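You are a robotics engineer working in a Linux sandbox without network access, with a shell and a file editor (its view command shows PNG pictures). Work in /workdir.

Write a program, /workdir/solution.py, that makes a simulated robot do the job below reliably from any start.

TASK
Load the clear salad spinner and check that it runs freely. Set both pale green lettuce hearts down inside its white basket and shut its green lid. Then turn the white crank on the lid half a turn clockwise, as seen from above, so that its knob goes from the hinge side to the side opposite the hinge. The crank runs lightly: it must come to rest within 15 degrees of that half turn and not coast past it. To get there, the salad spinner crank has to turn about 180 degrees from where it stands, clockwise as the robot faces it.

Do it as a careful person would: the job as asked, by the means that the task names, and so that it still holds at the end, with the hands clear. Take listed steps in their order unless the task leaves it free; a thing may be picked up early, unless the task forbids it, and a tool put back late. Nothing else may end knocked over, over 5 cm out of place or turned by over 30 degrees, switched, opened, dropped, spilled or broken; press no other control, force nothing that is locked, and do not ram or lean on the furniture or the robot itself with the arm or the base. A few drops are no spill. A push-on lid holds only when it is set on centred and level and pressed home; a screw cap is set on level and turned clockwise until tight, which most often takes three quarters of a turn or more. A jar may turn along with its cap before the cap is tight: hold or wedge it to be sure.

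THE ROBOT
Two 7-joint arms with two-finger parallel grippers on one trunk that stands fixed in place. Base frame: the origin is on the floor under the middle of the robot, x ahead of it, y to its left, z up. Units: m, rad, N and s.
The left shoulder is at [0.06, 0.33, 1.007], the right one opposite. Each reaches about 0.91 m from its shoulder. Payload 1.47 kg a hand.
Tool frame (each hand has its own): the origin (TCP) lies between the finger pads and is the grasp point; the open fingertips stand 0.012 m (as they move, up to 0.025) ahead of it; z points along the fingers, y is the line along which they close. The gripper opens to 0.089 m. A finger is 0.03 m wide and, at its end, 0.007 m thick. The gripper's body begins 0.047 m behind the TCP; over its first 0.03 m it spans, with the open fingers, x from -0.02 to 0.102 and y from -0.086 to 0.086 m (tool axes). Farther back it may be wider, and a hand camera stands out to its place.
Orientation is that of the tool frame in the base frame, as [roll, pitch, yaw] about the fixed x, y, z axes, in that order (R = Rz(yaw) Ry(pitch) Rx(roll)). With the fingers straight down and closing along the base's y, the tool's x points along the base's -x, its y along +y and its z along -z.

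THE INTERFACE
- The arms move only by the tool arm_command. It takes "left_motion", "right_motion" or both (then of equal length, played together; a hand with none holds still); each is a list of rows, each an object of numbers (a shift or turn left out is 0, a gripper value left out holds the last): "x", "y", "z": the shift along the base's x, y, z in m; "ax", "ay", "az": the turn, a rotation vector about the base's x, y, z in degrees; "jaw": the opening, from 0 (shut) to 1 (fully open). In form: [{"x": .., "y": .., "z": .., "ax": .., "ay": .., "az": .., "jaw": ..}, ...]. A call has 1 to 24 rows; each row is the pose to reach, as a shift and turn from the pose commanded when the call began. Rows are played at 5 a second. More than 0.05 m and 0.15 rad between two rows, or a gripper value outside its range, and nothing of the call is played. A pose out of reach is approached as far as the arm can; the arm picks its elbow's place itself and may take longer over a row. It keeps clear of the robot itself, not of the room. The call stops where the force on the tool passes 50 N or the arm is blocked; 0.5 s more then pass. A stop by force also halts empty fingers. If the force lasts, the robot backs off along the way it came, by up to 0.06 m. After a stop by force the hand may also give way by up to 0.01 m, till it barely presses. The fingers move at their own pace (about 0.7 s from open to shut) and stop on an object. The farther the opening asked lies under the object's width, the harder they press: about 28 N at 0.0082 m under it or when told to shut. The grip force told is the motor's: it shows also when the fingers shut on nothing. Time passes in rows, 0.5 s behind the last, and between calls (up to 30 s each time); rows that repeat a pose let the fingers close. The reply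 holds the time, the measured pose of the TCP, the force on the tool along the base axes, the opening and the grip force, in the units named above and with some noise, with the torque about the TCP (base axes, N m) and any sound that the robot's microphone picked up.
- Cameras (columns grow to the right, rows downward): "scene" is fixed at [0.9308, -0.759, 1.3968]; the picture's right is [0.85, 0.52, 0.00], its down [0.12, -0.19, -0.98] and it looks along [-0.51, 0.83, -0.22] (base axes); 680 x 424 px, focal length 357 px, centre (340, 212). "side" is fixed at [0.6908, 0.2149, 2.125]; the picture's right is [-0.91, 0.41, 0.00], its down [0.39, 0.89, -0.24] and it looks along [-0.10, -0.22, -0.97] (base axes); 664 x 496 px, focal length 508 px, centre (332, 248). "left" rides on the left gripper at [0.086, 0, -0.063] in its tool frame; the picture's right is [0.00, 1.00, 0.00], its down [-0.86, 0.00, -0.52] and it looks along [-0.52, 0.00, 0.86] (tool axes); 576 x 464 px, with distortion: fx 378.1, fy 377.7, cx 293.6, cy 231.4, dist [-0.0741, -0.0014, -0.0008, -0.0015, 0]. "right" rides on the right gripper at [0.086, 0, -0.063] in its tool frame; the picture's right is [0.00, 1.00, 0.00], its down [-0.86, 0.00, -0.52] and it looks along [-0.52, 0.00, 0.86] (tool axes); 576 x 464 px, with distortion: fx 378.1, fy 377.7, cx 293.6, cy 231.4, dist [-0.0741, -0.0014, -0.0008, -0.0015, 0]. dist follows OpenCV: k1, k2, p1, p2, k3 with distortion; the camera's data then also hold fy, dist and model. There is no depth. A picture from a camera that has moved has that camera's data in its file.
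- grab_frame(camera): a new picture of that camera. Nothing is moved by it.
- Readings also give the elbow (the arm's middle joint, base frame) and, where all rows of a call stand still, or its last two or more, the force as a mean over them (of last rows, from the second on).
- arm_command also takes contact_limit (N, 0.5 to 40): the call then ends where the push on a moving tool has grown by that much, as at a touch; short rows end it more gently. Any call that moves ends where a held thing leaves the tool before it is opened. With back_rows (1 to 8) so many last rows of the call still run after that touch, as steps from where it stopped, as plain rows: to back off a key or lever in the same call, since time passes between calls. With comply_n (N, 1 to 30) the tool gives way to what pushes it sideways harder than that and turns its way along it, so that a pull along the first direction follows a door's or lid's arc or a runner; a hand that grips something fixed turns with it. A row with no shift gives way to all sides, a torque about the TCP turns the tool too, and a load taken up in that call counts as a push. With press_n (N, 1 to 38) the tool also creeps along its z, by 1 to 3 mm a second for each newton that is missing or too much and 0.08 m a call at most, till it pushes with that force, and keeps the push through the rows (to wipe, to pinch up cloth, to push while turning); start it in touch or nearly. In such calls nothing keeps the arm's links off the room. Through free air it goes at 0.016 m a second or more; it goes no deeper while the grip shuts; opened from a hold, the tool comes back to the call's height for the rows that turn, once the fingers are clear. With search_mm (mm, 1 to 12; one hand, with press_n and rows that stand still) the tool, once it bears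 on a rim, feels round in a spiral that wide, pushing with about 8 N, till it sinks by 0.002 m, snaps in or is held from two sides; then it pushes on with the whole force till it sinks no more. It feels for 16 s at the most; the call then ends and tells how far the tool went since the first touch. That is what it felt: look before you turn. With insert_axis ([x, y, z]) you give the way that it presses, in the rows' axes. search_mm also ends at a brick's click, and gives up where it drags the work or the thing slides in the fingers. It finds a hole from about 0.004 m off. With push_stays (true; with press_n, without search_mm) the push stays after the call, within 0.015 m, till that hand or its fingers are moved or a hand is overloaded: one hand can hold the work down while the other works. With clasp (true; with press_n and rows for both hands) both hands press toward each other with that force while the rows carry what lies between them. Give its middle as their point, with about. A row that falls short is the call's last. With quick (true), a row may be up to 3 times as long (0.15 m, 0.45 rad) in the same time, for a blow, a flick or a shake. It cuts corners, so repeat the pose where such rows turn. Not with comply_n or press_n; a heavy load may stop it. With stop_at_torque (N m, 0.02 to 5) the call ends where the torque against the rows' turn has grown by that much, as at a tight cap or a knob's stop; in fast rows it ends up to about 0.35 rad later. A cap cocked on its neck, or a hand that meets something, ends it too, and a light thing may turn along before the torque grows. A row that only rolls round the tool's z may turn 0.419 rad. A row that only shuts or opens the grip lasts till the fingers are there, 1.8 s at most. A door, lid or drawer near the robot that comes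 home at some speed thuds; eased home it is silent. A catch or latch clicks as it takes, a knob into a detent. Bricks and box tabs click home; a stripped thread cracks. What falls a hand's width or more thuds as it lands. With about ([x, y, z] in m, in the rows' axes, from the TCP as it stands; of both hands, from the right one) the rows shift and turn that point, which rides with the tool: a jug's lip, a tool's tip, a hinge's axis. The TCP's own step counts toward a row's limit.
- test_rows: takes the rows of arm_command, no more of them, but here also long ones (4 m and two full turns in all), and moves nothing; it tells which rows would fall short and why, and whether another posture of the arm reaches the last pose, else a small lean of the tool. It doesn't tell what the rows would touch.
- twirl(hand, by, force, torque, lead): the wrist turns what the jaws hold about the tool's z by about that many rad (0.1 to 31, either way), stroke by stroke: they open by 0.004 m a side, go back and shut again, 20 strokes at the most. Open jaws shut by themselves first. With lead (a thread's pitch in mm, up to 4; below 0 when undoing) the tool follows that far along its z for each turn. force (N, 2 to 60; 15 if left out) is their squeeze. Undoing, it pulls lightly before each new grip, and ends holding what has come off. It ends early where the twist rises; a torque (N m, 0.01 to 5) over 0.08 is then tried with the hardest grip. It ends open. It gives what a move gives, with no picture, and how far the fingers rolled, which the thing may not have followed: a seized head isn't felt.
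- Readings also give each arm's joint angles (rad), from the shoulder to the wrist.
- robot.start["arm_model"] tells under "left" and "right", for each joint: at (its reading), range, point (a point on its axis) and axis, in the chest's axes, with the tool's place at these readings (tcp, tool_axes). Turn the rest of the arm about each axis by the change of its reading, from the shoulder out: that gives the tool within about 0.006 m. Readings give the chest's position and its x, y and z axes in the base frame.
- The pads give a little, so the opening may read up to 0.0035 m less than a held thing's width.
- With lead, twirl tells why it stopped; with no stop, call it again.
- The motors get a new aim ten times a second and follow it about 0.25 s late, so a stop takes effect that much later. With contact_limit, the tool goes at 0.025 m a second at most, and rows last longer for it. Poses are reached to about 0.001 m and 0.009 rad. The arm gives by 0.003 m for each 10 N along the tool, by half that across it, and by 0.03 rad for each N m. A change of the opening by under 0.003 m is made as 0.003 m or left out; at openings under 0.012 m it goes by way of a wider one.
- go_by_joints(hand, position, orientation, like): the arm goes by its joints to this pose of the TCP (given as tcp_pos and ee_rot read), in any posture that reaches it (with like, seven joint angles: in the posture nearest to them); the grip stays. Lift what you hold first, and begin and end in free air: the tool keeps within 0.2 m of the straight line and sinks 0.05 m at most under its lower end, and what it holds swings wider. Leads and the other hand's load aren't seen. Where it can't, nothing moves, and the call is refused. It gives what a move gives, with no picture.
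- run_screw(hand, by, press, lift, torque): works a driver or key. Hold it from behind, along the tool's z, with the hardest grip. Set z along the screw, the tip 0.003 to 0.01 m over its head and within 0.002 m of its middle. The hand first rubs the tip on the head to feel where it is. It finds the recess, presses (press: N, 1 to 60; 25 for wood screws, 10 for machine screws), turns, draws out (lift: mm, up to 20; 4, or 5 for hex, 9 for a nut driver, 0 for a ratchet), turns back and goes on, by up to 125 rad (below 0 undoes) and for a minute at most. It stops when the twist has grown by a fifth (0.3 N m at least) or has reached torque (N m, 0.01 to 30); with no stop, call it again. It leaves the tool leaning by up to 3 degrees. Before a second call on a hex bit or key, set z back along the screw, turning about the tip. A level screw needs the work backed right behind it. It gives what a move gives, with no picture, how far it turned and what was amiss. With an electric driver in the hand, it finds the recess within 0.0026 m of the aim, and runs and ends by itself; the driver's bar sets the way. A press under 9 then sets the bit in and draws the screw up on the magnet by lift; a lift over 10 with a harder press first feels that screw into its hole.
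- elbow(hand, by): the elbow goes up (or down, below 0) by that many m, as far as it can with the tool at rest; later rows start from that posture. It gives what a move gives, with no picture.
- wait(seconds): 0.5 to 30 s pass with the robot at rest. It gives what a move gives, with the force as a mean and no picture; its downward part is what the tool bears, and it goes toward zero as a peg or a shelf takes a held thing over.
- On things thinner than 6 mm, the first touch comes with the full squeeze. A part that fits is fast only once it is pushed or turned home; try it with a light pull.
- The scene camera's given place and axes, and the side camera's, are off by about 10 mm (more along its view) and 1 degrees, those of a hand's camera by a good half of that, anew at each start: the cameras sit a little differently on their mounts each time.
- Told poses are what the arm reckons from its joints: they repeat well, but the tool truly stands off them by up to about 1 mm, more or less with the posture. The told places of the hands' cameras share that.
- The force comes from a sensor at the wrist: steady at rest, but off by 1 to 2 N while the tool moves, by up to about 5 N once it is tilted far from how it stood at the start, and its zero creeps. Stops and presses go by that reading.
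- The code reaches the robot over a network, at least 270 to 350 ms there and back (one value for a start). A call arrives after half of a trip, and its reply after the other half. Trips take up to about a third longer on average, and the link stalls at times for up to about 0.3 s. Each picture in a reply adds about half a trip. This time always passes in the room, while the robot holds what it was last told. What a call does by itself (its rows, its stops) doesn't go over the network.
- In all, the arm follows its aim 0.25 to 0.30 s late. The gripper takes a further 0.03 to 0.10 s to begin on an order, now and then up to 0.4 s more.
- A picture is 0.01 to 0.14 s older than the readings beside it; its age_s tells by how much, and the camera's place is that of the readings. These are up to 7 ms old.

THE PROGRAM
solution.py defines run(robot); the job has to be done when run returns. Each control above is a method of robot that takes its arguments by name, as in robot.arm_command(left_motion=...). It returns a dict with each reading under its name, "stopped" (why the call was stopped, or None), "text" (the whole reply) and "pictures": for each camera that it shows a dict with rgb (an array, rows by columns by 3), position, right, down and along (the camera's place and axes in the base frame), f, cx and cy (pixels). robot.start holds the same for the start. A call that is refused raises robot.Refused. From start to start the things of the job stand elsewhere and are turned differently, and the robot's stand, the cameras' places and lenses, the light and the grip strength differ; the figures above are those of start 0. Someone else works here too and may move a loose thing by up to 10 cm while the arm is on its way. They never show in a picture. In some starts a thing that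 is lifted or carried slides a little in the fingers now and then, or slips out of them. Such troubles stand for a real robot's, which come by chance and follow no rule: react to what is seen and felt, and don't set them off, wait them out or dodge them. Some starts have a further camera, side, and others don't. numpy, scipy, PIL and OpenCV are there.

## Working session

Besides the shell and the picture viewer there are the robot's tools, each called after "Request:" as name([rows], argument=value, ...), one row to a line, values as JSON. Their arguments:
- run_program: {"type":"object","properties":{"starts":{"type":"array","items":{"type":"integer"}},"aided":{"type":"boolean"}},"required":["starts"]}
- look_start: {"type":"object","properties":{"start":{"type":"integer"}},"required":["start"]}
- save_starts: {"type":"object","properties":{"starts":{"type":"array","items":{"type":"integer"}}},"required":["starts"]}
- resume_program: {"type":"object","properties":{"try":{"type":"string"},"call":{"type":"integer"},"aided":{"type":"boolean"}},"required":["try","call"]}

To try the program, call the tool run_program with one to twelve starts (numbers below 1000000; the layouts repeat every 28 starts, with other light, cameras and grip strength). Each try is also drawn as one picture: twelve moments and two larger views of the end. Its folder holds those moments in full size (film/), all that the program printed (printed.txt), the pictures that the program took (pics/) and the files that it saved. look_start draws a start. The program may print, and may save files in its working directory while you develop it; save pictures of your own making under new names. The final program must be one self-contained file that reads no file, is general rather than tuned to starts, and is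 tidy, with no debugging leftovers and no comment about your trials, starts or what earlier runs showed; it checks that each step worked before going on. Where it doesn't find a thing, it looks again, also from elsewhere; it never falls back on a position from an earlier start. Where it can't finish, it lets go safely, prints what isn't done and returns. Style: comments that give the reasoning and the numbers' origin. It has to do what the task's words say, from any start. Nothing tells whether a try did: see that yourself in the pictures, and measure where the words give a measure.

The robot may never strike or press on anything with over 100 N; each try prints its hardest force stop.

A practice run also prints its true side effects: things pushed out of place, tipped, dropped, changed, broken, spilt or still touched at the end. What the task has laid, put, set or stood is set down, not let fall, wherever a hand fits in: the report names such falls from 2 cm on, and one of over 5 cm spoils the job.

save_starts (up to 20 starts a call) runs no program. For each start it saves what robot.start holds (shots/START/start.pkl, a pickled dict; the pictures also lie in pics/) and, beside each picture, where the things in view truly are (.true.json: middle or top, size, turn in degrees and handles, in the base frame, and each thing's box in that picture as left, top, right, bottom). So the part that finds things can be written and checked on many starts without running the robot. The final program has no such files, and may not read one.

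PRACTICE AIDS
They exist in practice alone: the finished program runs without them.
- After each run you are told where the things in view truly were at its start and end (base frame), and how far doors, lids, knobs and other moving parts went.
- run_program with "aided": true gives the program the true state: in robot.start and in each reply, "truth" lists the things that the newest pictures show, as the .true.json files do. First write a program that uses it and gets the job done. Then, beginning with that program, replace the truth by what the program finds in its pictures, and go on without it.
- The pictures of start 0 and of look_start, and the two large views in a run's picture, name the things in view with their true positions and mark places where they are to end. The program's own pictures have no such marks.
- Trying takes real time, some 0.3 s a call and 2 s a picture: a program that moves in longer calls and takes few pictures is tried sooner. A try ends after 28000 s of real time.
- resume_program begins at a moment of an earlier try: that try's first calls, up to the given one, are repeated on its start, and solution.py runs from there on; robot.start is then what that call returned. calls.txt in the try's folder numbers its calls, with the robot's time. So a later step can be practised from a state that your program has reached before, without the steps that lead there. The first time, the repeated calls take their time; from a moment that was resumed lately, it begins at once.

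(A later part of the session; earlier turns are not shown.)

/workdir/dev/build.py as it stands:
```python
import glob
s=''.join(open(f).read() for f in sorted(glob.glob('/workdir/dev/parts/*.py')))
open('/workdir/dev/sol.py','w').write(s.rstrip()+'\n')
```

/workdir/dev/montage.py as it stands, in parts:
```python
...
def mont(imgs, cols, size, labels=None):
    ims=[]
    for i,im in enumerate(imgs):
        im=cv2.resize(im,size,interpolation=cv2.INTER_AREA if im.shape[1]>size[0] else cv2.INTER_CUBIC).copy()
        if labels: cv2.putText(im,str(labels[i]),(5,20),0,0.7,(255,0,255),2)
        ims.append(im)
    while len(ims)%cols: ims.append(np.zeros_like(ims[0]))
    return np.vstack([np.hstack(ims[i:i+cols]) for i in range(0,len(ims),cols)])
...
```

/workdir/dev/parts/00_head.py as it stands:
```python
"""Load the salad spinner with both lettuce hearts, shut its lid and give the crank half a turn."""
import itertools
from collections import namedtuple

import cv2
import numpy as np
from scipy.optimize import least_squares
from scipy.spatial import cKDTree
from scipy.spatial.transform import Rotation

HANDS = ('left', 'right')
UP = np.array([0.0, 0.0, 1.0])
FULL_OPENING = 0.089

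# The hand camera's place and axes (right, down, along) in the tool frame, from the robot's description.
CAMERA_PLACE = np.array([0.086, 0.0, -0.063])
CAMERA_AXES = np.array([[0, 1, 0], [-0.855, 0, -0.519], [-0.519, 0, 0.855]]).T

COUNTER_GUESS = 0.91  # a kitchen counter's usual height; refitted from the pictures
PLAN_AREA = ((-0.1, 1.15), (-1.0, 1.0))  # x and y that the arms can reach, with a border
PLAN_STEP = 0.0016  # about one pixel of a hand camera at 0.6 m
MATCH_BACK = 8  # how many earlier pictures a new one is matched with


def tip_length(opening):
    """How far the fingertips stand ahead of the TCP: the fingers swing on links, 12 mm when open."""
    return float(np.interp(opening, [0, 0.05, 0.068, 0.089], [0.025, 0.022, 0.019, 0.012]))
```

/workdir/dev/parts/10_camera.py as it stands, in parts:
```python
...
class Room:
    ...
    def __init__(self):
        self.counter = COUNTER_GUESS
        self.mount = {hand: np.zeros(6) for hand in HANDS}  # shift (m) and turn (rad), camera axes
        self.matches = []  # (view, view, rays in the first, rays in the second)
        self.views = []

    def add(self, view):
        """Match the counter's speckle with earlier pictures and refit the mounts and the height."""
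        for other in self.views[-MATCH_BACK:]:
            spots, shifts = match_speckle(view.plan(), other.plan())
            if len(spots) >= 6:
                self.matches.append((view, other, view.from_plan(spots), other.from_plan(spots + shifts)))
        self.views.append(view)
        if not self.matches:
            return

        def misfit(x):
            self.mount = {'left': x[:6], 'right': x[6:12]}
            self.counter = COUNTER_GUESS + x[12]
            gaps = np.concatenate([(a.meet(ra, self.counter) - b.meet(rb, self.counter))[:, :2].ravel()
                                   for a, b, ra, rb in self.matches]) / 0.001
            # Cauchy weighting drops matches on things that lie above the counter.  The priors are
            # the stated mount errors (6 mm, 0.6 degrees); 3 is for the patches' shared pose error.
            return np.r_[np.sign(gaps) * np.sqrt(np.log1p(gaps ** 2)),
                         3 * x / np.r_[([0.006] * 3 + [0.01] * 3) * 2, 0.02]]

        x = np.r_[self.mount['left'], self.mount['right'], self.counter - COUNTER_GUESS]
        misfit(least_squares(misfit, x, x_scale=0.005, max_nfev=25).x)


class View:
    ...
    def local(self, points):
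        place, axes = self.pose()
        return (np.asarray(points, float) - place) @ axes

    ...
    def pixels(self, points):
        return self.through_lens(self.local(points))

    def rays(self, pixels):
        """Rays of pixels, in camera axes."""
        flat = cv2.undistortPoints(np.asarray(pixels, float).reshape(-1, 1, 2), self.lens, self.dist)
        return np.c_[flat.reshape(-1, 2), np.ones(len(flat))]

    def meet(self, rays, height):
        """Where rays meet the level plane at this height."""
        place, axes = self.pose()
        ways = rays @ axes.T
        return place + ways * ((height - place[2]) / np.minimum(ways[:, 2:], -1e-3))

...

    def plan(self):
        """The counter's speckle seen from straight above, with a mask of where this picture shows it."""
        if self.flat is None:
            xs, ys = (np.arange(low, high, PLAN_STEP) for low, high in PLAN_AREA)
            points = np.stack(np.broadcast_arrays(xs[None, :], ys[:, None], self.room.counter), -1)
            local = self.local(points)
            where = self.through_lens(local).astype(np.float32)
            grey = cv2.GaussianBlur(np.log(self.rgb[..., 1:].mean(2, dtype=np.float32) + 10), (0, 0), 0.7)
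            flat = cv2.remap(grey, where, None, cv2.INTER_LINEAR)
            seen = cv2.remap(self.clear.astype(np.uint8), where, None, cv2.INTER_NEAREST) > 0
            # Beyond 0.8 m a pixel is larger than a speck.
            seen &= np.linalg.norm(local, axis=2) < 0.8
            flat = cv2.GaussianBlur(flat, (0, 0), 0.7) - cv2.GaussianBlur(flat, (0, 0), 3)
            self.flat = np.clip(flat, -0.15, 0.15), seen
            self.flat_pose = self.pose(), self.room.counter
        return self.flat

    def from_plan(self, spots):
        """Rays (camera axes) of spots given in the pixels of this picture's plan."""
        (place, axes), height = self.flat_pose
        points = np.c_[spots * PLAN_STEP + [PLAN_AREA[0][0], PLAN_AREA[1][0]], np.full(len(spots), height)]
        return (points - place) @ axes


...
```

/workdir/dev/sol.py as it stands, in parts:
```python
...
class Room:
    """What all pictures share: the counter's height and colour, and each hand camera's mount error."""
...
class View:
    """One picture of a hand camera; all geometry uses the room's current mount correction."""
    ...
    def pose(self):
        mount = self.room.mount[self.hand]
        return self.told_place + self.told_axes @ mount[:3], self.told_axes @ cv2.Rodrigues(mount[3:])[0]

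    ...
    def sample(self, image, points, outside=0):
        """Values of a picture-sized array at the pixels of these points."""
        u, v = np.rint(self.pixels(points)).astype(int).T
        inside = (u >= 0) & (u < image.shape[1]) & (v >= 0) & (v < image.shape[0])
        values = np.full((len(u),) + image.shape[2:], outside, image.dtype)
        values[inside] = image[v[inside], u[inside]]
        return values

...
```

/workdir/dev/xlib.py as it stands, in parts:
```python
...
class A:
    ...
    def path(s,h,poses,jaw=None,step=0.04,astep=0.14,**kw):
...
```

Request:
run_program(starts=[1,2,4,7,10,13,16,19], aided=true)

```text
start 1: the program ran to its end; ended at 64 s after 28 calls; force stops 0; side effects: none; picture: runs/011_start1/film.png
truly, at the start (base frame, m): lettuce heart middle [0.628, 0.28, 0.932], turned -138.0 degrees; salad spinner basket inside top [0.65, -0.05, 0.926], turned -90.0 degrees; lettuce heart middle [0.631, -0.443, 0.93], turned -150.0 degrees; salad spinner lid middle [0.782, -0.05, 1.172], turned to 90.0 degrees (shut 0.0, open 100.0); salad spinner crank middle [0.808, -0.05, 1.137], turned to -90.0 degrees (shut 0.0, open 360.0)
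truly, at the end (base frame, m): lettuce heart middle [0.628, 0.28, 0.932], turned -138.0 degrees; salad spinner basket inside top [0.65, -0.05, 0.926], turned -90.0 degrees; lettuce heart middle [0.631, -0.443, 0.93], turned -150.0 degrees; salad spinner lid middle [0.782, -0.05, 1.172], turned to 90.0 degrees (shut 0.0, open 100.0); salad spinner crank middle [0.808, -0.05, 1.137], turned to -90.0 degrees (shut 0.0, open 360.0)
truly, parts that move: salad spinner lid turns from 0 (shut) to 100 (open) degrees: 90 at the start, 90 to 90 on the way, 90 at the end; salad spinner crank turns from 0 (shut) to 360 (open) degrees: -90 at the start, -90 to -90 on the way, -90 at the end; salad spinner basket turns from 0 (shut) to 360 (open) degrees: -0 at the start, -0 to -0 on the way, -0 at the end; peninsula top drawer slides from 0 (shut) to 408 (open) mm: 0 at the start, 0 to 0 on the way, 0 at the end; dumpling press lever turns from 0 (shut) to 105 (open) degrees: 105 at the start, 105 to 105 on the way, 105 at the end

start 2: the program ran to its end; ended at 65 s after 28 calls; force stops 0; side effects: none; picture: runs/011_start2/film.png
truly, at the start (base frame, m): lettuce heart middle [0.579, 0.345, 0.932], turned -90.0 degrees; salad spinner basket inside top [0.65, 0.05, 0.926], turned -90.0 degrees; lettuce heart middle [0.657, -0.306, 0.93], turned 2.0 degrees; salad spinner lid middle [0.782, 0.05, 1.172], turned to 90.0 degrees (shut 0.0, open 100.0); salad spinner crank middle [0.808, 0.05, 1.137], turned to -90.0 degrees (shut 0.0, open 360.0)
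truly, at the end (base frame, m): lettuce heart middle [0.579, 0.345, 0.932], turned -90.0 degrees; salad spinner basket inside top [0.65, 0.05, 0.926], turned -90.0 degrees; lettuce heart middle [0.657, -0.306, 0.93], turned 2.0 degrees; salad spinner lid middle [0.782, 0.05, 1.172], turned to 90.0 degrees (shut 0.0, open 100.0); salad spinner crank middle [0.808, 0.05, 1.137], turned to -90.0 degrees (shut 0.0, open 360.0)
truly, parts that move: salad spinner lid turns from 0 (shut) to 100 (open) degrees: 90 at the start, 90 to 90 on the way, 90 at the end; salad spinner crank turns from 0 (shut) to 360 (open) degrees: -90 at the start, -90 to -90 on the way, -90 at the end; salad spinner basket turns from 0 (shut) to 360 (open) degrees: -0 at the start, -0 to -0 on the way, -0 at the end; peninsula top drawer slides from 0 (shut) to 408 (open) mm: 0 at the start, 0 to 0 on the way, 0 at the end; coffee mill crank turns from 0 (shut) to 360 (open) degrees: 0 at the start, 0 to 0 on the way, 0 at the end

start 4: the program ran to its end; ended at 64 s after 28 calls; force stops 0; side effects: none; picture: runs/011_start4/film.png
truly, at the start (base frame, m): lettuce heart middle [0.643, 0.357, 0.932], turned -23.0 degrees; salad spinner basket inside top [0.65, 0.0, 0.926], turned -90.0 degrees; lettuce heart middle [0.532, -0.425, 0.93], turned 130.0 degrees; salad spinner lid middle [0.782, 0.0, 1.172], turned to 90.0 degrees (shut 0.0, open 100.0); salad spinner crank middle [0.808, 0.0, 1.137], turned to -90.0 degrees (shut 0.0, open 360.0)
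truly, at the end (base frame, m): lettuce heart middle [0.643, 0.357, 0.932], turned -23.0 degrees; salad spinner basket inside top [0.65, 0.0, 0.926], turned -90.0 degrees; lettuce heart middle [0.532, -0.425, 0.93], turned 130.0 degrees; salad spinner lid middle [0.782, 0.0, 1.172], turned to 90.0 degrees (shut 0.0, open 100.0); salad spinner crank middle [0.808, 0.0, 1.137], turned to -90.0 degrees (shut 0.0, open 360.0)
truly, parts that move: salad spinner lid turns from 0 (shut) to 100 (open) degrees: 90 at the start, 90 to 90 on the way, 90 at the end; salad spinner crank turns from 0 (shut) to 360 (open) degrees: -90 at the start, -90 to -90 on the way, -90 at the end; salad spinner basket turns from 0 (shut) to 360 (open) degrees: -0 at the start, -0 to -0 on the way, -0 at the end; peninsula top drawer slides from 0 (shut) to 408 (open) mm: 0 at the start, 0 to 0 on the way, 0 at the end; dumpling press lever turns from 0 (shut) to 105 (open) degrees: 105 at the start, 105 to 105 on the way, 105 at the end

start 7: the program ran to its end; ended at 66 s after 28 calls; force stops 0; side effects: none; picture: runs/011_start7/film.png
truly, at the start (base frame, m): lettuce heart middle [0.694, 0.339, 0.932], turned -10.0 degrees; salad spinner basket inside top [0.65, -0.1, 0.926], turned -90.0 degrees; lettuce heart middle [0.558, -0.368, 0.93], turned 138.0 degrees; salad spinner lid middle [0.782, -0.1, 1.172], turned to 90.0 degrees (shut 0.0, open 100.0); salad spinner crank middle [0.808, -0.1, 1.137], turned to -90.0 degrees (shut 0.0, open 360.0)
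truly, at the end (base frame, m): lettuce heart middle [0.694, 0.339, 0.932], turned -10.0 degrees; salad spinner basket inside top [0.65, -0.1, 0.926], turned -90.0 degrees; lettuce heart middle [0.558, -0.368, 0.93], turned 138.0 degrees; salad spinner lid middle [0.782, -0.1, 1.172], turned to 90.0 degrees (shut 0.0, open 100.0); salad spinner crank middle [0.808, -0.1, 1.137], turned to -90.0 degrees (shut 0.0, open 360.0)
truly, parts that move: salad spinner lid turns from 0 (shut) to 100 (open) degrees: 90 at the start, 90 to 90 on the way, 90 at the end; salad spinner crank turns from 0 (shut) to 360 (open) degrees: -90 at the start, -90 to -90 on the way, -90 at the end; dumpling press lever turns from 0 (shut) to 105 (open) degrees: 105 at the start, 105 to 105 on the way, 105 at the end; peninsula top drawer slides from 0 (shut) to 408 (open) mm: 0 at the start, 0 to 0 on the way, 0 at the end; salad spinner basket turns from 0 (shut) to 360 (open) degrees: -0 at the start, -0 to -0 on the way, -0 at the end

start 10: the program ran to its end; ended at 63 s after 28 calls; force stops 0; side effects: none; picture: runs/011_start10/film.png
truly, at the start (base frame, m): lettuce heart middle [0.648, 0.375, 0.932], turned 153.0 degrees; salad spinner basket inside top [0.65, 0.05, 0.926], turned -90.0 degrees; lettuce heart middle [0.562, -0.215, 0.93], turned -25.0 degrees; salad spinner lid middle [0.782, 0.05, 1.172], turned to 90.0 degrees (shut 0.0, open 100.0); salad spinner crank middle [0.808, 0.05, 1.137], turned to -90.0 degrees (shut 0.0, open 360.0)
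truly, at the end (base frame, m): lettuce heart middle [0.648, 0.375, 0.932], turned 153.0 degrees; salad spinner basket inside top [0.65, 0.05, 0.926], turned -90.0 degrees; lettuce heart middle [0.562, -0.215, 0.93], turned -25.0 degrees; salad spinner lid middle [0.782, 0.05, 1.172], turned to 90.0 degrees (shut 0.0, open 100.0); salad spinner crank middle [0.808, 0.05, 1.137], turned to -90.0 degrees (shut 0.0, open 360.0)
truly, parts that move: salad spinner lid turns from 0 (shut) to 100 (open) degrees: 90 at the start, 90 to 90 on the way, 90 at the end; salad spinner crank turns from 0 (shut) to 360 (open) degrees: -90 at the start, -90 to -90 on the way, -90 at the end; salad spinner basket turns from 0 (shut) to 360 (open) degrees: -0 at the start, -0 to -0 on the way, -0 at the end; peninsula top drawer slides from 0 (shut) to 408 (open) mm: 0 at the start, 0 to 0 on the way, 0 at the end; dumpling press lever turns from 0 (shut) to 105 (open) degrees: 105 at the start, 105 to 105 on the way, 105 at the end

start 13: the program ran to its end; ended at 66 s after 28 calls; force stops 0; side effects: none; picture: runs/011_start13/film.png
truly, at the start (base frame, m): lettuce heart middle [0.551, 0.206, 0.932], turned 140.0 degrees; salad spinner basket inside top [0.65, 0.0, 0.926], turned -90.0 degrees; lettuce heart middle [0.598, -0.48, 0.93], turned 72.0 degrees; salad spinner lid middle [0.782, 0.0, 1.172], turned to 90.0 degrees (shut 0.0, open 100.0); salad spinner crank middle [0.808, 0.0, 1.137], turned to -90.0 degrees (shut 0.0, open 360.0)
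truly, at the end (base frame, m): lettuce heart middle [0.551, 0.206, 0.932], turned 140.0 degrees; salad spinner basket inside top [0.65, 0.0, 0.926], turned -90.0 degrees; lettuce heart middle [0.598, -0.48, 0.93], turned 72.0 degrees; salad spinner lid middle [0.782, 0.0, 1.172], turned to 90.0 degrees (shut 0.0, open 100.0); salad spinner crank middle [0.808, 0.0, 1.137], turned to -90.0 degrees (shut 0.0, open 360.0)
truly, parts that move: salad spinner lid turns from 0 (shut) to 100 (open) degrees: 90 at the start, 90 to 90 on the way, 90 at the end; salad spinner crank turns from 0 (shut) to 360 (open) degrees: -90 at the start, -90 to -90 on the way, -90 at the end; salad spinner basket turns from 0 (shut) to 360 (open) degrees: -0 at the start, -0 to -0 on the way, -0 at the end; peninsula top drawer slides from 0 (shut) to 408 (open) mm: 0 at the start, 0 to 0 on the way, 0 at the end

start 16: the program ran to its end; ended at 65 s after 28 calls; force stops 0; side effects: none; picture: runs/011_start16/film.png
truly, at the start (base frame, m): lettuce heart middle [0.611, 0.194, 0.932], turned -137.0 degrees; salad spinner basket inside top [0.65, 0.0, 0.926], turned -90.0 degrees; lettuce heart middle [0.61, -0.444, 0.93], turned 52.0 degrees; salad spinner lid middle [0.782, 0.0, 1.172], turned to 90.0 degrees (shut 0.0, open 100.0); salad spinner crank middle [0.808, 0.0, 1.137], turned to -90.0 degrees (shut 0.0, open 360.0)
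truly, at the end (base frame, m): lettuce heart middle [0.611, 0.194, 0.932], turned -137.0 degrees; salad spinner basket inside top [0.65, 0.0, 0.926], turned -90.0 degrees; lettuce heart middle [0.61, -0.444, 0.93], turned 52.0 degrees; salad spinner lid middle [0.782, 0.0, 1.172], turned to 90.0 degrees (shut 0.0, open 100.0); salad spinner crank middle [0.808, 0.0, 1.137], turned to -90.0 degrees (shut 0.0, open 360.0)
truly, parts that move: salad spinner lid turns from 0 (shut) to 100 (open) degrees: 90 at the start, 90 to 90 on the way, 90 at the end; salad spinner crank turns from 0 (shut) to 360 (open) degrees: -90 at the start, -90 to -90 on the way, -90 at the end; salad spinner basket turns from 0 (shut) to 360 (open) degrees: -0 at the start, -0 to -0 on the way, -0 at the end; peninsula top drawer slides from 0 (shut) to 408 (open) mm: 0 at the start, 0 to 0 on the way, 0 at the end

start 19: the program ran to its end; ended at 64 s after 28 calls; force stops 0; side effects: none; picture: runs/011_start19/film.png
truly, at the start (base frame, m): lettuce heart middle [0.614, 0.384, 0.932], turned 61.0 degrees; salad spinner basket inside top [0.65, 0.05, 0.926], turned -90.0 degrees; lettuce heart middle [0.628, -0.389, 0.93], turned 162.0 degrees; salad spinner lid middle [0.782, 0.05, 1.172], turned to 90.0 degrees (shut 0.0, open 100.0); salad spinner crank middle [0.808, 0.05, 1.137], turned to -90.0 degrees (shut 0.0, open 360.0)
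truly, at the end (base frame, m): lettuce heart middle [0.614, 0.384, 0.932], turned 61.0 degrees; salad spinner basket inside top [0.65, 0.05, 0.926], turned -90.0 degrees; lettuce heart middle [0.628, -0.389, 0.93], turned 162.0 degrees; salad spinner lid middle [0.782, 0.05, 1.172], turned to 90.0 degrees (shut 0.0, open 100.0); salad spinner crank middle [0.808, 0.05, 1.137], turned to -90.0 degrees (shut 0.0, open 360.0)
truly, parts that move: salad spinner lid turns from 0 (shut) to 100 (open) degrees: 90 at the start, 90 to 90 on the way, 90 at the end; salad spinner crank turns from 0 (shut) to 360 (open) degrees: -90 at the start, -90 to -90 on the way, -90 at the end; salad spinner basket turns from 0 (shut) to 360 (open) degrees: -0 at the start, -0 to -0 on the way, -0 at the end; peninsula top drawer slides from 0 (shut) to 408 (open) mm: 0 at the start, 0 to 0 on the way, 0 at the end; dumpling press lever turns from 0 (shut) to 105 (open) degrees: 105 at the start, 105 to 105 on the way, 105 at the end
```

```bash
cd /workdir && cat > dev/data.py <<'EOF'
import sys,pickle,glob,os; sys.path.insert(0,'/workdir/dev')
import numpy as np, cv2, sol
np.set_printoptions(precision=3,suppress=True,linewidth=200)
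SETS={s:f'/workdir/runs/008_start{s}/log.pkl' for s in (8,25,27,3,18)}
SETS.update({s:f'/workdir/runs/011_start{s}/log.pkl' for s in (1,2,4,7,10,13,16,19)})
def load(files,nocal=False,limit=99):
    if isinstance(files,str): files=[files]
    room=sol.Room(); out=[]
    cache=files[0]+f'.cal{len(files)}'
    have=os.path.exists(cache)
    if have: room.mount,room.counter,room.colour=pickle.load(open(cache,'rb'))
    for f in files:
        for e in pickle.load(open(f,'rb')):
            if e['cam'] not in sol.HANDS: continue
            v=sol.View(room,e['cam'],e['pic'],e['last'].get(e['cam']+'_width',0.089)); v.truth=e['truth']; v.last=e['last']; v.n=e.get('n'); out.append(v)
            if not have and len(out)<=limit: room.add(v)
    if not have: pickle.dump((room.mount,room.counter,getattr(room,'colour',None)),open(cache,'wb'))
    return room,out
def T(v,name): return [t for t in v.truth if t['name']==name]
def save(name,ims,cols,scale=1.0):
    from montage import mont
    h,w=ims[0].shape[:2]
    cv2.imwrite(f'/workdir/view/{name}.png',mont(ims,cols,(int(w*scale),int(h*scale)))[...,::-1])
EOF
cat > dev/t_col.py <<'EOF'
from data import *
def hsv(px): 
    h=cv2.cvtColor(px.reshape(-1,1,3).astype(np.float32)/255,cv2.COLOR_RGB2HSV).reshape(-1,3); return h
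for s,f in SETS.items():
    room,vs=load(f)
    for hand in sol.HANDS:
        H=[];L=[];C=[];Pp=[]
        for v in vs[2:]:
            if v.hand!=hand: continue
            im=cv2.GaussianBlur(v.rgb,(0,0),1.2)
            for t in T(vs[0],'lettuce heart'):
                c=np.array(t['centre']); 
                if np.linalg.norm(c-v.pose()[0])>0.5: continue
                P=c+np.random.randn(200,3)*0.006
                px=v.sample(im,P); H+=list(px[px.max(1)>0])
            t=T(vs[0],'salad spinner lid')[0]; c=np.array(t['centre']); ax=np.array(t['axis'])
            P=c+np.random.uniform(-.07,.07,(200,1))*ax+np.random.uniform(-.07,.07,(200,1))*[0,0,1]
            px=v.sample(im,P); L+=list(px[px.max(1)>0])
            im=cv2.GaussianBlur(v.rgb,(0,0),4)
            P=np.c_[np.random.uniform(.53,.7,200),np.random.uniform(-.6,.35,200),np.full(200,.91)]
            px=v.sample(im,P); C+=list(px[px.max(1)>0])
        o=[]
        for X in (C,H,L):
            if len(X)<10: o.append('-'); continue
            h=hsv(np.array(X)); q=np.percentile(h,[10,50,90],axis=0)
            o.append('h%3.0f %3.0f %3.0f s%.2f %.2f %.2f v%.2f %.2f'%(*q[:,0],*q[:,1],q[0,2],q[2,2]))
        print(s,hand[0],' | '.join(o))
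EOF
cd dev && python t_col.py
```

```text
8 l h 37  40  49 s0.24 0.37 0.41 v0.66 0.98 | h 68  71  75 s0.50 0.56 0.60 v0.58 0.97 | h 83  84  84 s0.72 0.73 0.74 v0.68 0.79
8 r h 37  39  41 s0.28 0.38 0.41 v0.49 0.88 | h 61  65  67 s0.45 0.47 0.51 v0.52 0.69 | h 83  84  85 s0.70 0.72 0.73 v0.70 0.76
25 l h 35  38  39 s0.25 0.39 0.42 v0.60 0.89 | h 65  68  70 s0.52 0.59 0.63 v0.53 0.84 | h 83  83  84 s0.72 0.73 0.74 v0.64 0.66
25 r h 35  39  42 s0.26 0.39 0.42 v0.27 0.96 | h 61  65  67 s0.49 0.51 0.53 v0.73 0.80 | h 81  82  83 s0.71 0.73 0.74 v0.73 0.80
27 l h 33  35  36 s0.32 0.40 0.42 v0.50 0.78 | h 63  67  69 s0.51 0.58 0.62 v0.34 0.75 | h 83  84  84 s0.73 0.73 0.74 v0.54 0.56
27 r h 38  39  42 s0.28 0.37 0.40 v0.48 0.74 | h 60  64  67 s0.46 0.48 0.50 v0.44 0.60 | h 85  86  87 s0.71 0.72 0.73 v0.53 0.59
3 l h 26  30  35 s0.47 0.55 0.67 v0.13 0.63 | h 54  61  65 s0.50 0.57 0.64 v0.43 0.56 | h 79  80  81 s0.74 0.76 0.78 v0.40 0.50
3 r h 26  35  46 s0.35 0.50 0.85 v0.18 0.83 | - | h 86  87  88 s0.71 0.72 0.72 v0.71 0.79
18 l h 34  36  37 s0.30 0.44 0.47 v0.45 0.74 | h 65  68  71 s0.52 0.59 0.63 v0.36 0.64 | h 81  82  82 s0.75 0.76 0.77 v0.46 0.51
18 r h 34  37  39 s0.30 0.42 0.44 v0.35 0.67 | h 59  64  67 s0.47 0.50 0.54 v0.39 0.62 | h 82  83  84 s0.72 0.74 0.75 v0.50 0.56
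1 l h 34  37  40 s0.25 0.39 0.44 v0.51 0.78 | h 68  74  82 s0.50 0.56 0.58 v0.52 0.67 | h 84  85  86 s0.72 0.73 0.75 v0.53 0.55
1 r h 29  33  36 s0.22 0.40 0.44 v0.53 0.85 | h 52  56  59 s0.49 0.50 0.52 v0.69 0.76 | h 79  81  82 s0.70 0.72 0.73 v0.58 0.67
2 l h 34  38  41 s0.21 0.36 0.41 v0.47 0.69 | h 69  72  73 s0.49 0.55 0.61 v0.45 0.78 | h 87  87  87 s0.71 0.72 0.73 v0.50 0.60
2 r h 32  37  39 s0.17 0.34 0.37 v0.56 0.86 | h 67  70  72 s0.43 0.46 0.48 v0.68 0.83 | h 86  87  87 s0.69 0.70 0.71 v0.71 0.80
4 l h 37  40  41 s0.31 0.43 0.47 v0.45 0.63 | h 66  70  72 s0.50 0.59 0.65 v0.43 0.64 | h 84  85  86 s0.74 0.75 0.76 v0.47 0.51
4 r h 41  42  45 s0.22 0.38 0.41 v0.53 0.71 | h 62  67  70 s0.47 0.49 0.52 v0.45 0.58 | h 86  87  87 s0.72 0.74 0.76 v0.50 0.60
7 l h 33  35  36 s0.31 0.44 0.47 v0.56 0.89 | h 64  68  70 s0.53 0.59 0.62 v0.55 0.76 | h 80  80  81 s0.74 0.76 0.77 v0.61 0.65
7 r h 32  35  37 s0.31 0.43 0.46 v0.49 0.84 | h 56  59  62 s0.49 0.50 0.52 v0.63 0.69 | h 79  80  81 s0.73 0.75 0.76 v0.59 0.66
10 l h 38  40  41 s0.22 0.37 0.40 v0.48 0.80 | h 72  74  76 s0.47 0.55 0.59 v0.59 0.68 | h 87  87  88 s0.72 0.73 0.74 v0.57 0.62
10 r h 38  41  44 s0.21 0.36 0.40 v0.44 0.72 | h 70  73  74 s0.45 0.49 0.51 v0.56 0.59 | h 87  87  88 s0.70 0.71 0.72 v0.60 0.64
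13 l h 38  41  44 s0.16 0.32 0.37 v0.59 0.86 | h 71  74  76 s0.51 0.56 0.60 v0.44 0.76 | h 86  86  87 s0.70 0.72 0.73 v0.60 0.71
13 r h 44  47  57 s0.15 0.29 0.32 v0.60 0.93 | h 70  72  74 s0.41 0.44 0.47 v0.63 0.81 | h 88  89  89 s0.68 0.69 0.70 v0.81 0.89
16 l h 32  36  39 s0.22 0.40 0.45 v0.44 0.63 | h 66  71  75 s0.54 0.58 0.60 v0.37 0.54 | h 85  85  86 s0.72 0.73 0.74 v0.52 0.55
16 r h 30  35  37 s0.21 0.38 0.41 v0.60 0.84 | h 59  63  66 s0.44 0.47 0.50 v0.60 0.69 | h 83  84  84 s0.69 0.71 0.72 v0.65 0.71
19 l h 40  42  47 s0.15 0.34 0.37 v0.49 0.73 | h 71  74  75 s0.52 0.59 0.61 v0.64 0.72 | h 88  88  89 s0.71 0.72 0.74 v0.49 0.56
19 r h 37  39  43 s0.20 0.34 0.38 v0.60 0.85 | h 62  65  68 s0.43 0.45 0.47 v0.68 0.76 | h 84  85  85 s0.70 0.71 0.72 v0.63 0.73
```

```bash
cd /workdir && python - <<'EOF'
p='dev/parts/10_camera.py'
s=open(p).read()
s=s.replace('''        self.views = []

    def add''','''        self.views = []
        self.tints = {hand: [] for hand in HANDS}  # colours of matched patches, which are counter

    def balance(self, hand):
        """Channel gains that give the counter the same colour whatever the camera's cast."""
        if not self.tints[hand]:
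            return np.ones(3, np.float32)
        tints = np.array(self.tints[hand])
        return np.float32(COUNTER_TINT / np.median(tints / tints[:, :1], axis=0))

    def add''')
s=s.replace('''                self.matches.append((view, other, view.from_plan(spots), other.from_plan(spots + shifts)))
''','''                rays = view.from_plan(spots), other.from_plan(spots + shifts)
                self.matches.append((view, other, *rays))
                for one, its_rays in zip((view, other), rays):
                    tints = one.sample(cv2.blur(one.rgb, (15, 15)), one.meet(its_rays, self.counter))
                    self.tints[one.hand] += [t for t in tints.astype(float) if 60 < t[0] < 225]
''')
s=s.replace('''    def plan(self):''','''    def colours(self, blur=1.0):
        """Hue (degrees), saturation and value, with the camera's colour cast taken out."""
        rgb = cv2.GaussianBlur(self.rgb.astype(np.float32) / 255, (0, 0), blur) * self.room.balance(self.hand)
        return cv2.split(cv2.cvtColor(rgb, cv2.COLOR_RGB2HSV))

    def plan(self):''')
open(p,'w').write(s)
p='dev/parts/00_head.py'
s=open(p).read()
s=s.replace("PLAN_AREA =","COUNTER_TINT = np.array([1.0, 0.86, 0.62])  # its beige, hue 38 degrees: the pictures' white balance\nPLAN_AREA =")
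open(p,'w').write(s)
p='dev/data.py'
s=open(p).read()
s=s.replace("room.colour=pickle","room.tints=pickle").replace("getattr(room,'colour',None)","room.tints")
open(p,'w').write(s)
EOF
rm runs/*/*.cal*; python dev/build.py
cat > dev/t_dims.py <<'EOF'
from data import *
from scipy.optimize import least_squares
def green(v):
    h,s,val=v.colours()
    m=((h>66)&(h<110)&(s>0.58)&(val>0.08)).astype(np.uint8)
    return cv2.morphologyEx(m,cv2.MORPH_OPEN,np.ones((3,3),np.uint8))
files=[f'/workdir/runs/00{i}_start0/log.pkl' for i in (4,5,6,7,9)]+['/workdir/runs/010_start0/log.pkl']
room,vs=load(files)
print(room.mount,room.counter,len(vs))
def frame(t):
    P=np.array(t['pivot']); ax=np.array(t['axis']); u=np.cross(ax,[0,0,1]); th=np.radians(t['now'])
    d=-u*np.cos(th)+np.array([0,0,1])*np.sin(th); n=u*np.sin(th)+np.array([0,0,1])*np.cos(th)
    return P,np.array([d,ax,n])
def parts(x):
    c,R,n0,n1,tw,tr,t0,t1=x
    a=np.linspace(0,2*np.pi,48,endpoint=False)
    disc=np.array([(c+R*np.cos(t),R*np.sin(t),n) for t in a for n in (n0,n1)])
    tab=np.array([(r,b,n) for r in (0.24,tr) for b in (-tw,tw) for n in (t0,t1)])
    return disc,tab
data=[]
for i,v in enumerate(vs):
    L=T(v,'salad spinner lid')
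    if not L: continue
    m=green(v); cs,_=cv2.findContours(m,cv2.RETR_EXTERNAL,cv2.CHAIN_APPROX_NONE)
    if not cs: continue
    c=max(cs,key=cv2.contourArea)[:,0]
    ok=cv2.erode(np.pad(v.clear,1).astype(np.uint8),np.ones((9,9),np.uint8))[1:-1,1:-1]
    c=c[ok[c[:,1],c[:,0]]>0][::4]
    if len(c)<20: continue
    data.append((i,v,frame(L[0]),v.rays(c)[:,:2],L[0]['now']))
def sd(v,F,pts,x,off):
    out=[]
    for p in parts(x):
        l=v.local(F[0]+off+p@F[1]); q=(l[:,:2]/np.maximum(l[:,2:],0.01))
        h=q[cv2.convexHull(q.astype(np.float32),returnPoints=False)[:,0]]
        e=np.roll(h,-1,0)-h; nrm=np.c_[e[:,1],-e[:,0]]/(np.linalg.norm(e,axis=1,keepdims=True)+1e-12)
        out.append((pts@nrm.T-(h*nrm).sum(1)).max(1))
    return np.min(out,0)*378+0.5
x0=np.array([0.128,0.122,-0.007,0.011,0.028,0.282,-0.002,0.01])
def res(x): return np.concatenate([sd(v,F,p,x,0) for i,v,F,p,_ in data])
r=least_squares(res,x0,loss='cauchy',f_scale=1.0,x_scale=0.001)
print(r.x*1000,np.percentile(np.abs(res(r.x)),[50,75,90]))
for i,v,F,p,now in data: print(i,v.hand[0],now,np.round(np.percentile(sd(v,F,p,r.x,0),[25,50,75]),1),end='; ')
ims=[]
for i,v,F,p,now in data:
    im=v.rgb.copy()
    for q in parts(r.x):
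        for u in v.pixels(F[0]+q@F[1]): cv2.circle(im,tuple(np.clip(np.round(u),-999,999).astype(int)),1,(255,0,255),-1)
    cv2.putText(im,str(i),(5,20),0,.7,(255,0,0),2); ims.append(im)
save('m',ims[::max(1,len(ims)//9)][:9],3)
EOF
cd dev && python t_dims.py
```

```text
{'left': array([-0.001, -0.001,  0.002,  0.002, -0.005, -0.006]), 'right': array([-0.003, -0.002,  0.004,  0.003,  0.003, -0.016])} 0.9087079309435604 55
[127.901 121.824  -5.135  10.118  30.249 276.455  -6.106  -6.106] [  9.453  84.22  347.149]
1 l 90.0 [0.2 1.8 2.4]; 2 l 90.0 [2.8 3.5 4.6]; 3 l 90.0 [-2.8  1.6  3.3]; 4 l 90.0 [-13.4  -0.6   1.2]; 5 l 90.0 [-1.1  2.1  3.7]; 6 l 90.0 [2369.1 2384.9 2405.8]; 22 l 90.0 [11046.8 11062.4 11083.4]; 23 l 90.0 [9315.7 9364.  9387.3]; 24 l 90.0 [9282.1 9329.7 9363. ]; 25 l 90.0 [10459.9 10497.7 10525.9]; 26 l 90.0 [ 0.3  1.1 28.4]; 27 l 90.0 [477.3 522.6 574. ]; 28 l 90.0 [347.  362.4 412.5]; 29 l 90.0 [ 1.2  2.1 29.3]; 30 l 90.0 [-19.3  -4.9   1.7]; 31 l 90.0 [-62.5 -26.4   3.6]; 32 l 74.5 [-58.3 -34.4  -8.6]; 33 l 55.5 [-55.1 -25.2   1.2]; 34 l 36.8 [-65.7 -49.2  -0.7]; 35 l 35.9 [-26.8  -3.1   0.2]; 36 l 35.9 [-65.4  -1.8  -0.1]; 37 l -0.0 [-1.4  1.2  3.7]; 38 l -0.0 [-89.  -23.5   0.7]; 39 l -0.0 [-86.3  -1.1   3.1]; 40 l -0.0 [-15.5  -1.2  -0.4]; 41 r -0.0 [-148.3  -41.9    0.4]; 42 r -0.0 [-169.8  -55.3   -5.2]; 43 r -0.0 [-171.6  -49.9   -3.7]; 44 r -0.0 [-228.3 -120.6   -3.1]; 45 r -0.0 [-229.3 -159.4  -60.4]; 46 r -0.0 [-3.6 -2.1 -0.8]; 47 r 90.0 [-5.6  1.7  6. ]; 48 r 90.0 [-1.7 45.5 48.3]; 49 r 57.6 [-30.2  -1.7  -1.2]; 50 r -0.0 [-74.7  -6.2   1.2]; 51 r -0.0 [-26.4  -2.4   0.5]; 52 r -0.0 [-66.4  -6.6  -0.8]; 53 r -0.0 [-110.1   -6.9   -0.9]; 54 r -0.0 [-8.7 -5.4 -2.2]; 
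```

View /workdir/view/m.png

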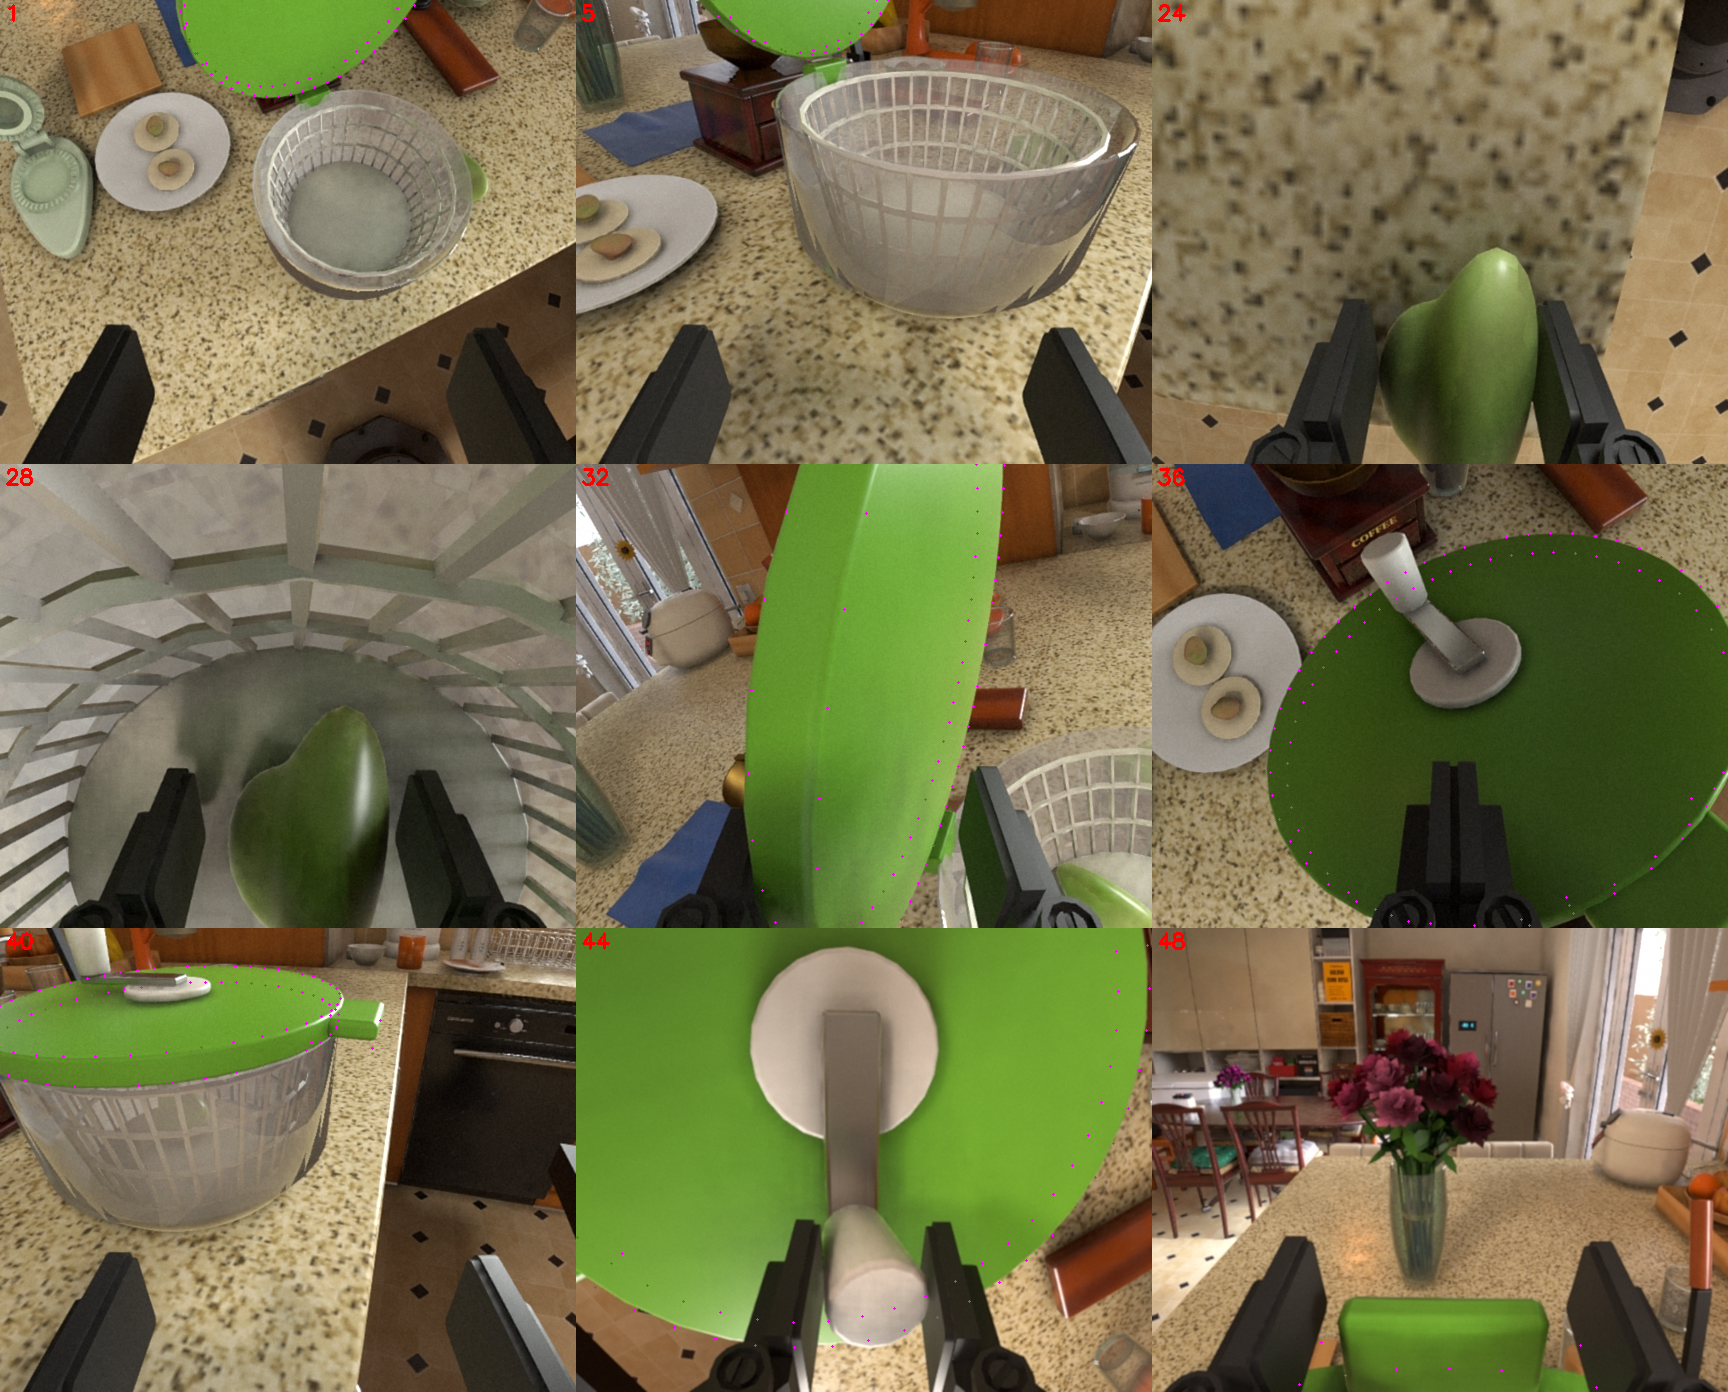

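```bash
cd /workdir/dev && python - <<'EOF'
s=open('t_dims.py').read()
s=s.replace("m=((h>66)&(h<110)&(s>0.58)&(val>0.08))","m=((h>66)&(h<115)&(s>0.42)&(val>0.08))")
s=s.replace("data=[]\n","vs=[vs[i] for i in (1,2,3,4,5,35,36,37,38,39,40,46,47,48,49,50,51)]\nfor s_ in (1,2,4,7,10,13,16,19): vs+=load(SETS[s_])[1][2:8]\ndata=[]\n")
s=s.replace("r=least_squares(res,x0","data=[(i,v,F,p[np.abs(sd(v,F,p,x0,0))<14],n) for i,v,F,p,n in data]; data=[d for d in data if len(d[3])>15]\nr=least_squares(res,x0")
s=s.replace("ims[::max(1,len(ims)//9)][:9]","[ims[i] for i in (1,3,7,10,11,12,13,15,19)]")
open('t_dims.py','w').write(s)
EOF
python t_dims.py
```

```text
{'left': array([-0.001, -0.001,  0.002,  0.002, -0.005, -0.006]), 'right': array([-0.003, -0.002,  0.004,  0.003,  0.003, -0.016])} 0.9087079309435604 55
[127.372 124.259  -4.149   8.014  28.383 277.948  -2.125   7.022] [1.368 2.575 6.502]
0 l 90.0 [-0.   0.4  0.9]; 1 l 90.0 [0.9 1.4 1.8]; 2 l 90.0 [-3.2  0.   0.8]; 3 l 90.0 [-0.6  1.4  2.5]; 4 l 90.0 [0.3 0.8 1.1]; 5 l 35.9 [-0.9  0.2  0.9]; 6 l 35.9 [-1.1  0.   1.2]; 7 l -0.0 [-1.2  0.7  2.2]; 8 l -0.0 [-1.  -0.5  0.6]; 9 l -0.0 [-0.8 -0.1  0.7]; 10 l -0.0 [-0.2  0.4  1.4]; 11 r -0.0 [-3.7 -2.6 -1.7]; 12 r 90.0 [-1.2  0.3  2.5]; 13 r 90.0 [-7.2 -3.7  2.3]; 14 r 57.6 [-9.4 -3.3  0.8]; 15 r -0.0 [-1.8  1.   2.4]; 16 r -0.0 [-3.7 -0.8  0.8]; 18 l 90.0 [-0.3  1.2  6.1]; 19 l 90.0 [-0.8 -0.4  0.1]; 21 r 90.0 [-2.1 -0.2  2. ]; 22 r 90.0 [-1.8 -0.4  0.8]; 24 l 90.0 [-2.  -0.1  0.9]; 25 l 90.0 [-2.  -0.7  1.5]; 27 r 90.0 [0.8 2.5 3.2]; 28 r 90.0 [-0.6  1.   1.6]; 30 l 90.0 [-1.1  0.2  1.9]; 31 l 90.0 [-1.4 -0.9 -0.3]; 33 r 90.0 [-1.3  0.5  2.1]; 34 r 90.0 [-1.2 -0.6 -0. ]; 36 l 90.0 [0.7 2.2 3. ]; 37 l 90.0 [-1.  -0.5  0.7]; 39 r 90.0 [-1.9  0.6  2.8]; 40 r 90.0 [-2.5 -0.5  1.3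]; 42 l 90.0 [-1.9  1.5  3.4]; 43 l 90.0 [-1.1  0.4  2.3]; 45 r 90.0 [0.1 1.5 3.1]; 46 r 90.0 [-1.2 -0.1  0.7]; 48 l 90.0 [2.  2.8 4.1]; 49 l 90.0 [-0.8  1.2  2. ]; 51 r 90.0 [-0.3  2.8  3.5]; 52 r 90.0 [-1.5  1.2  1.9]; 54 l 90.0 [-1.1 -0.3  1.2]; 55 l 90.0 [-0.6 -0.2  0.4]; 57 r 90.0 [-0.7 -0.1  1. ]; 58 r 90.0 [-0.4  0.   0.4]; 60 l 90.0 [-0.9 -0.3  1.5]; 61 l 90.0 [-0.8 -0.4  0.4]; 63 r 90.0 [-2.  -1.5  0.3]; 64 r 90.0 [-1.5 -0.5  0.8]; 
```

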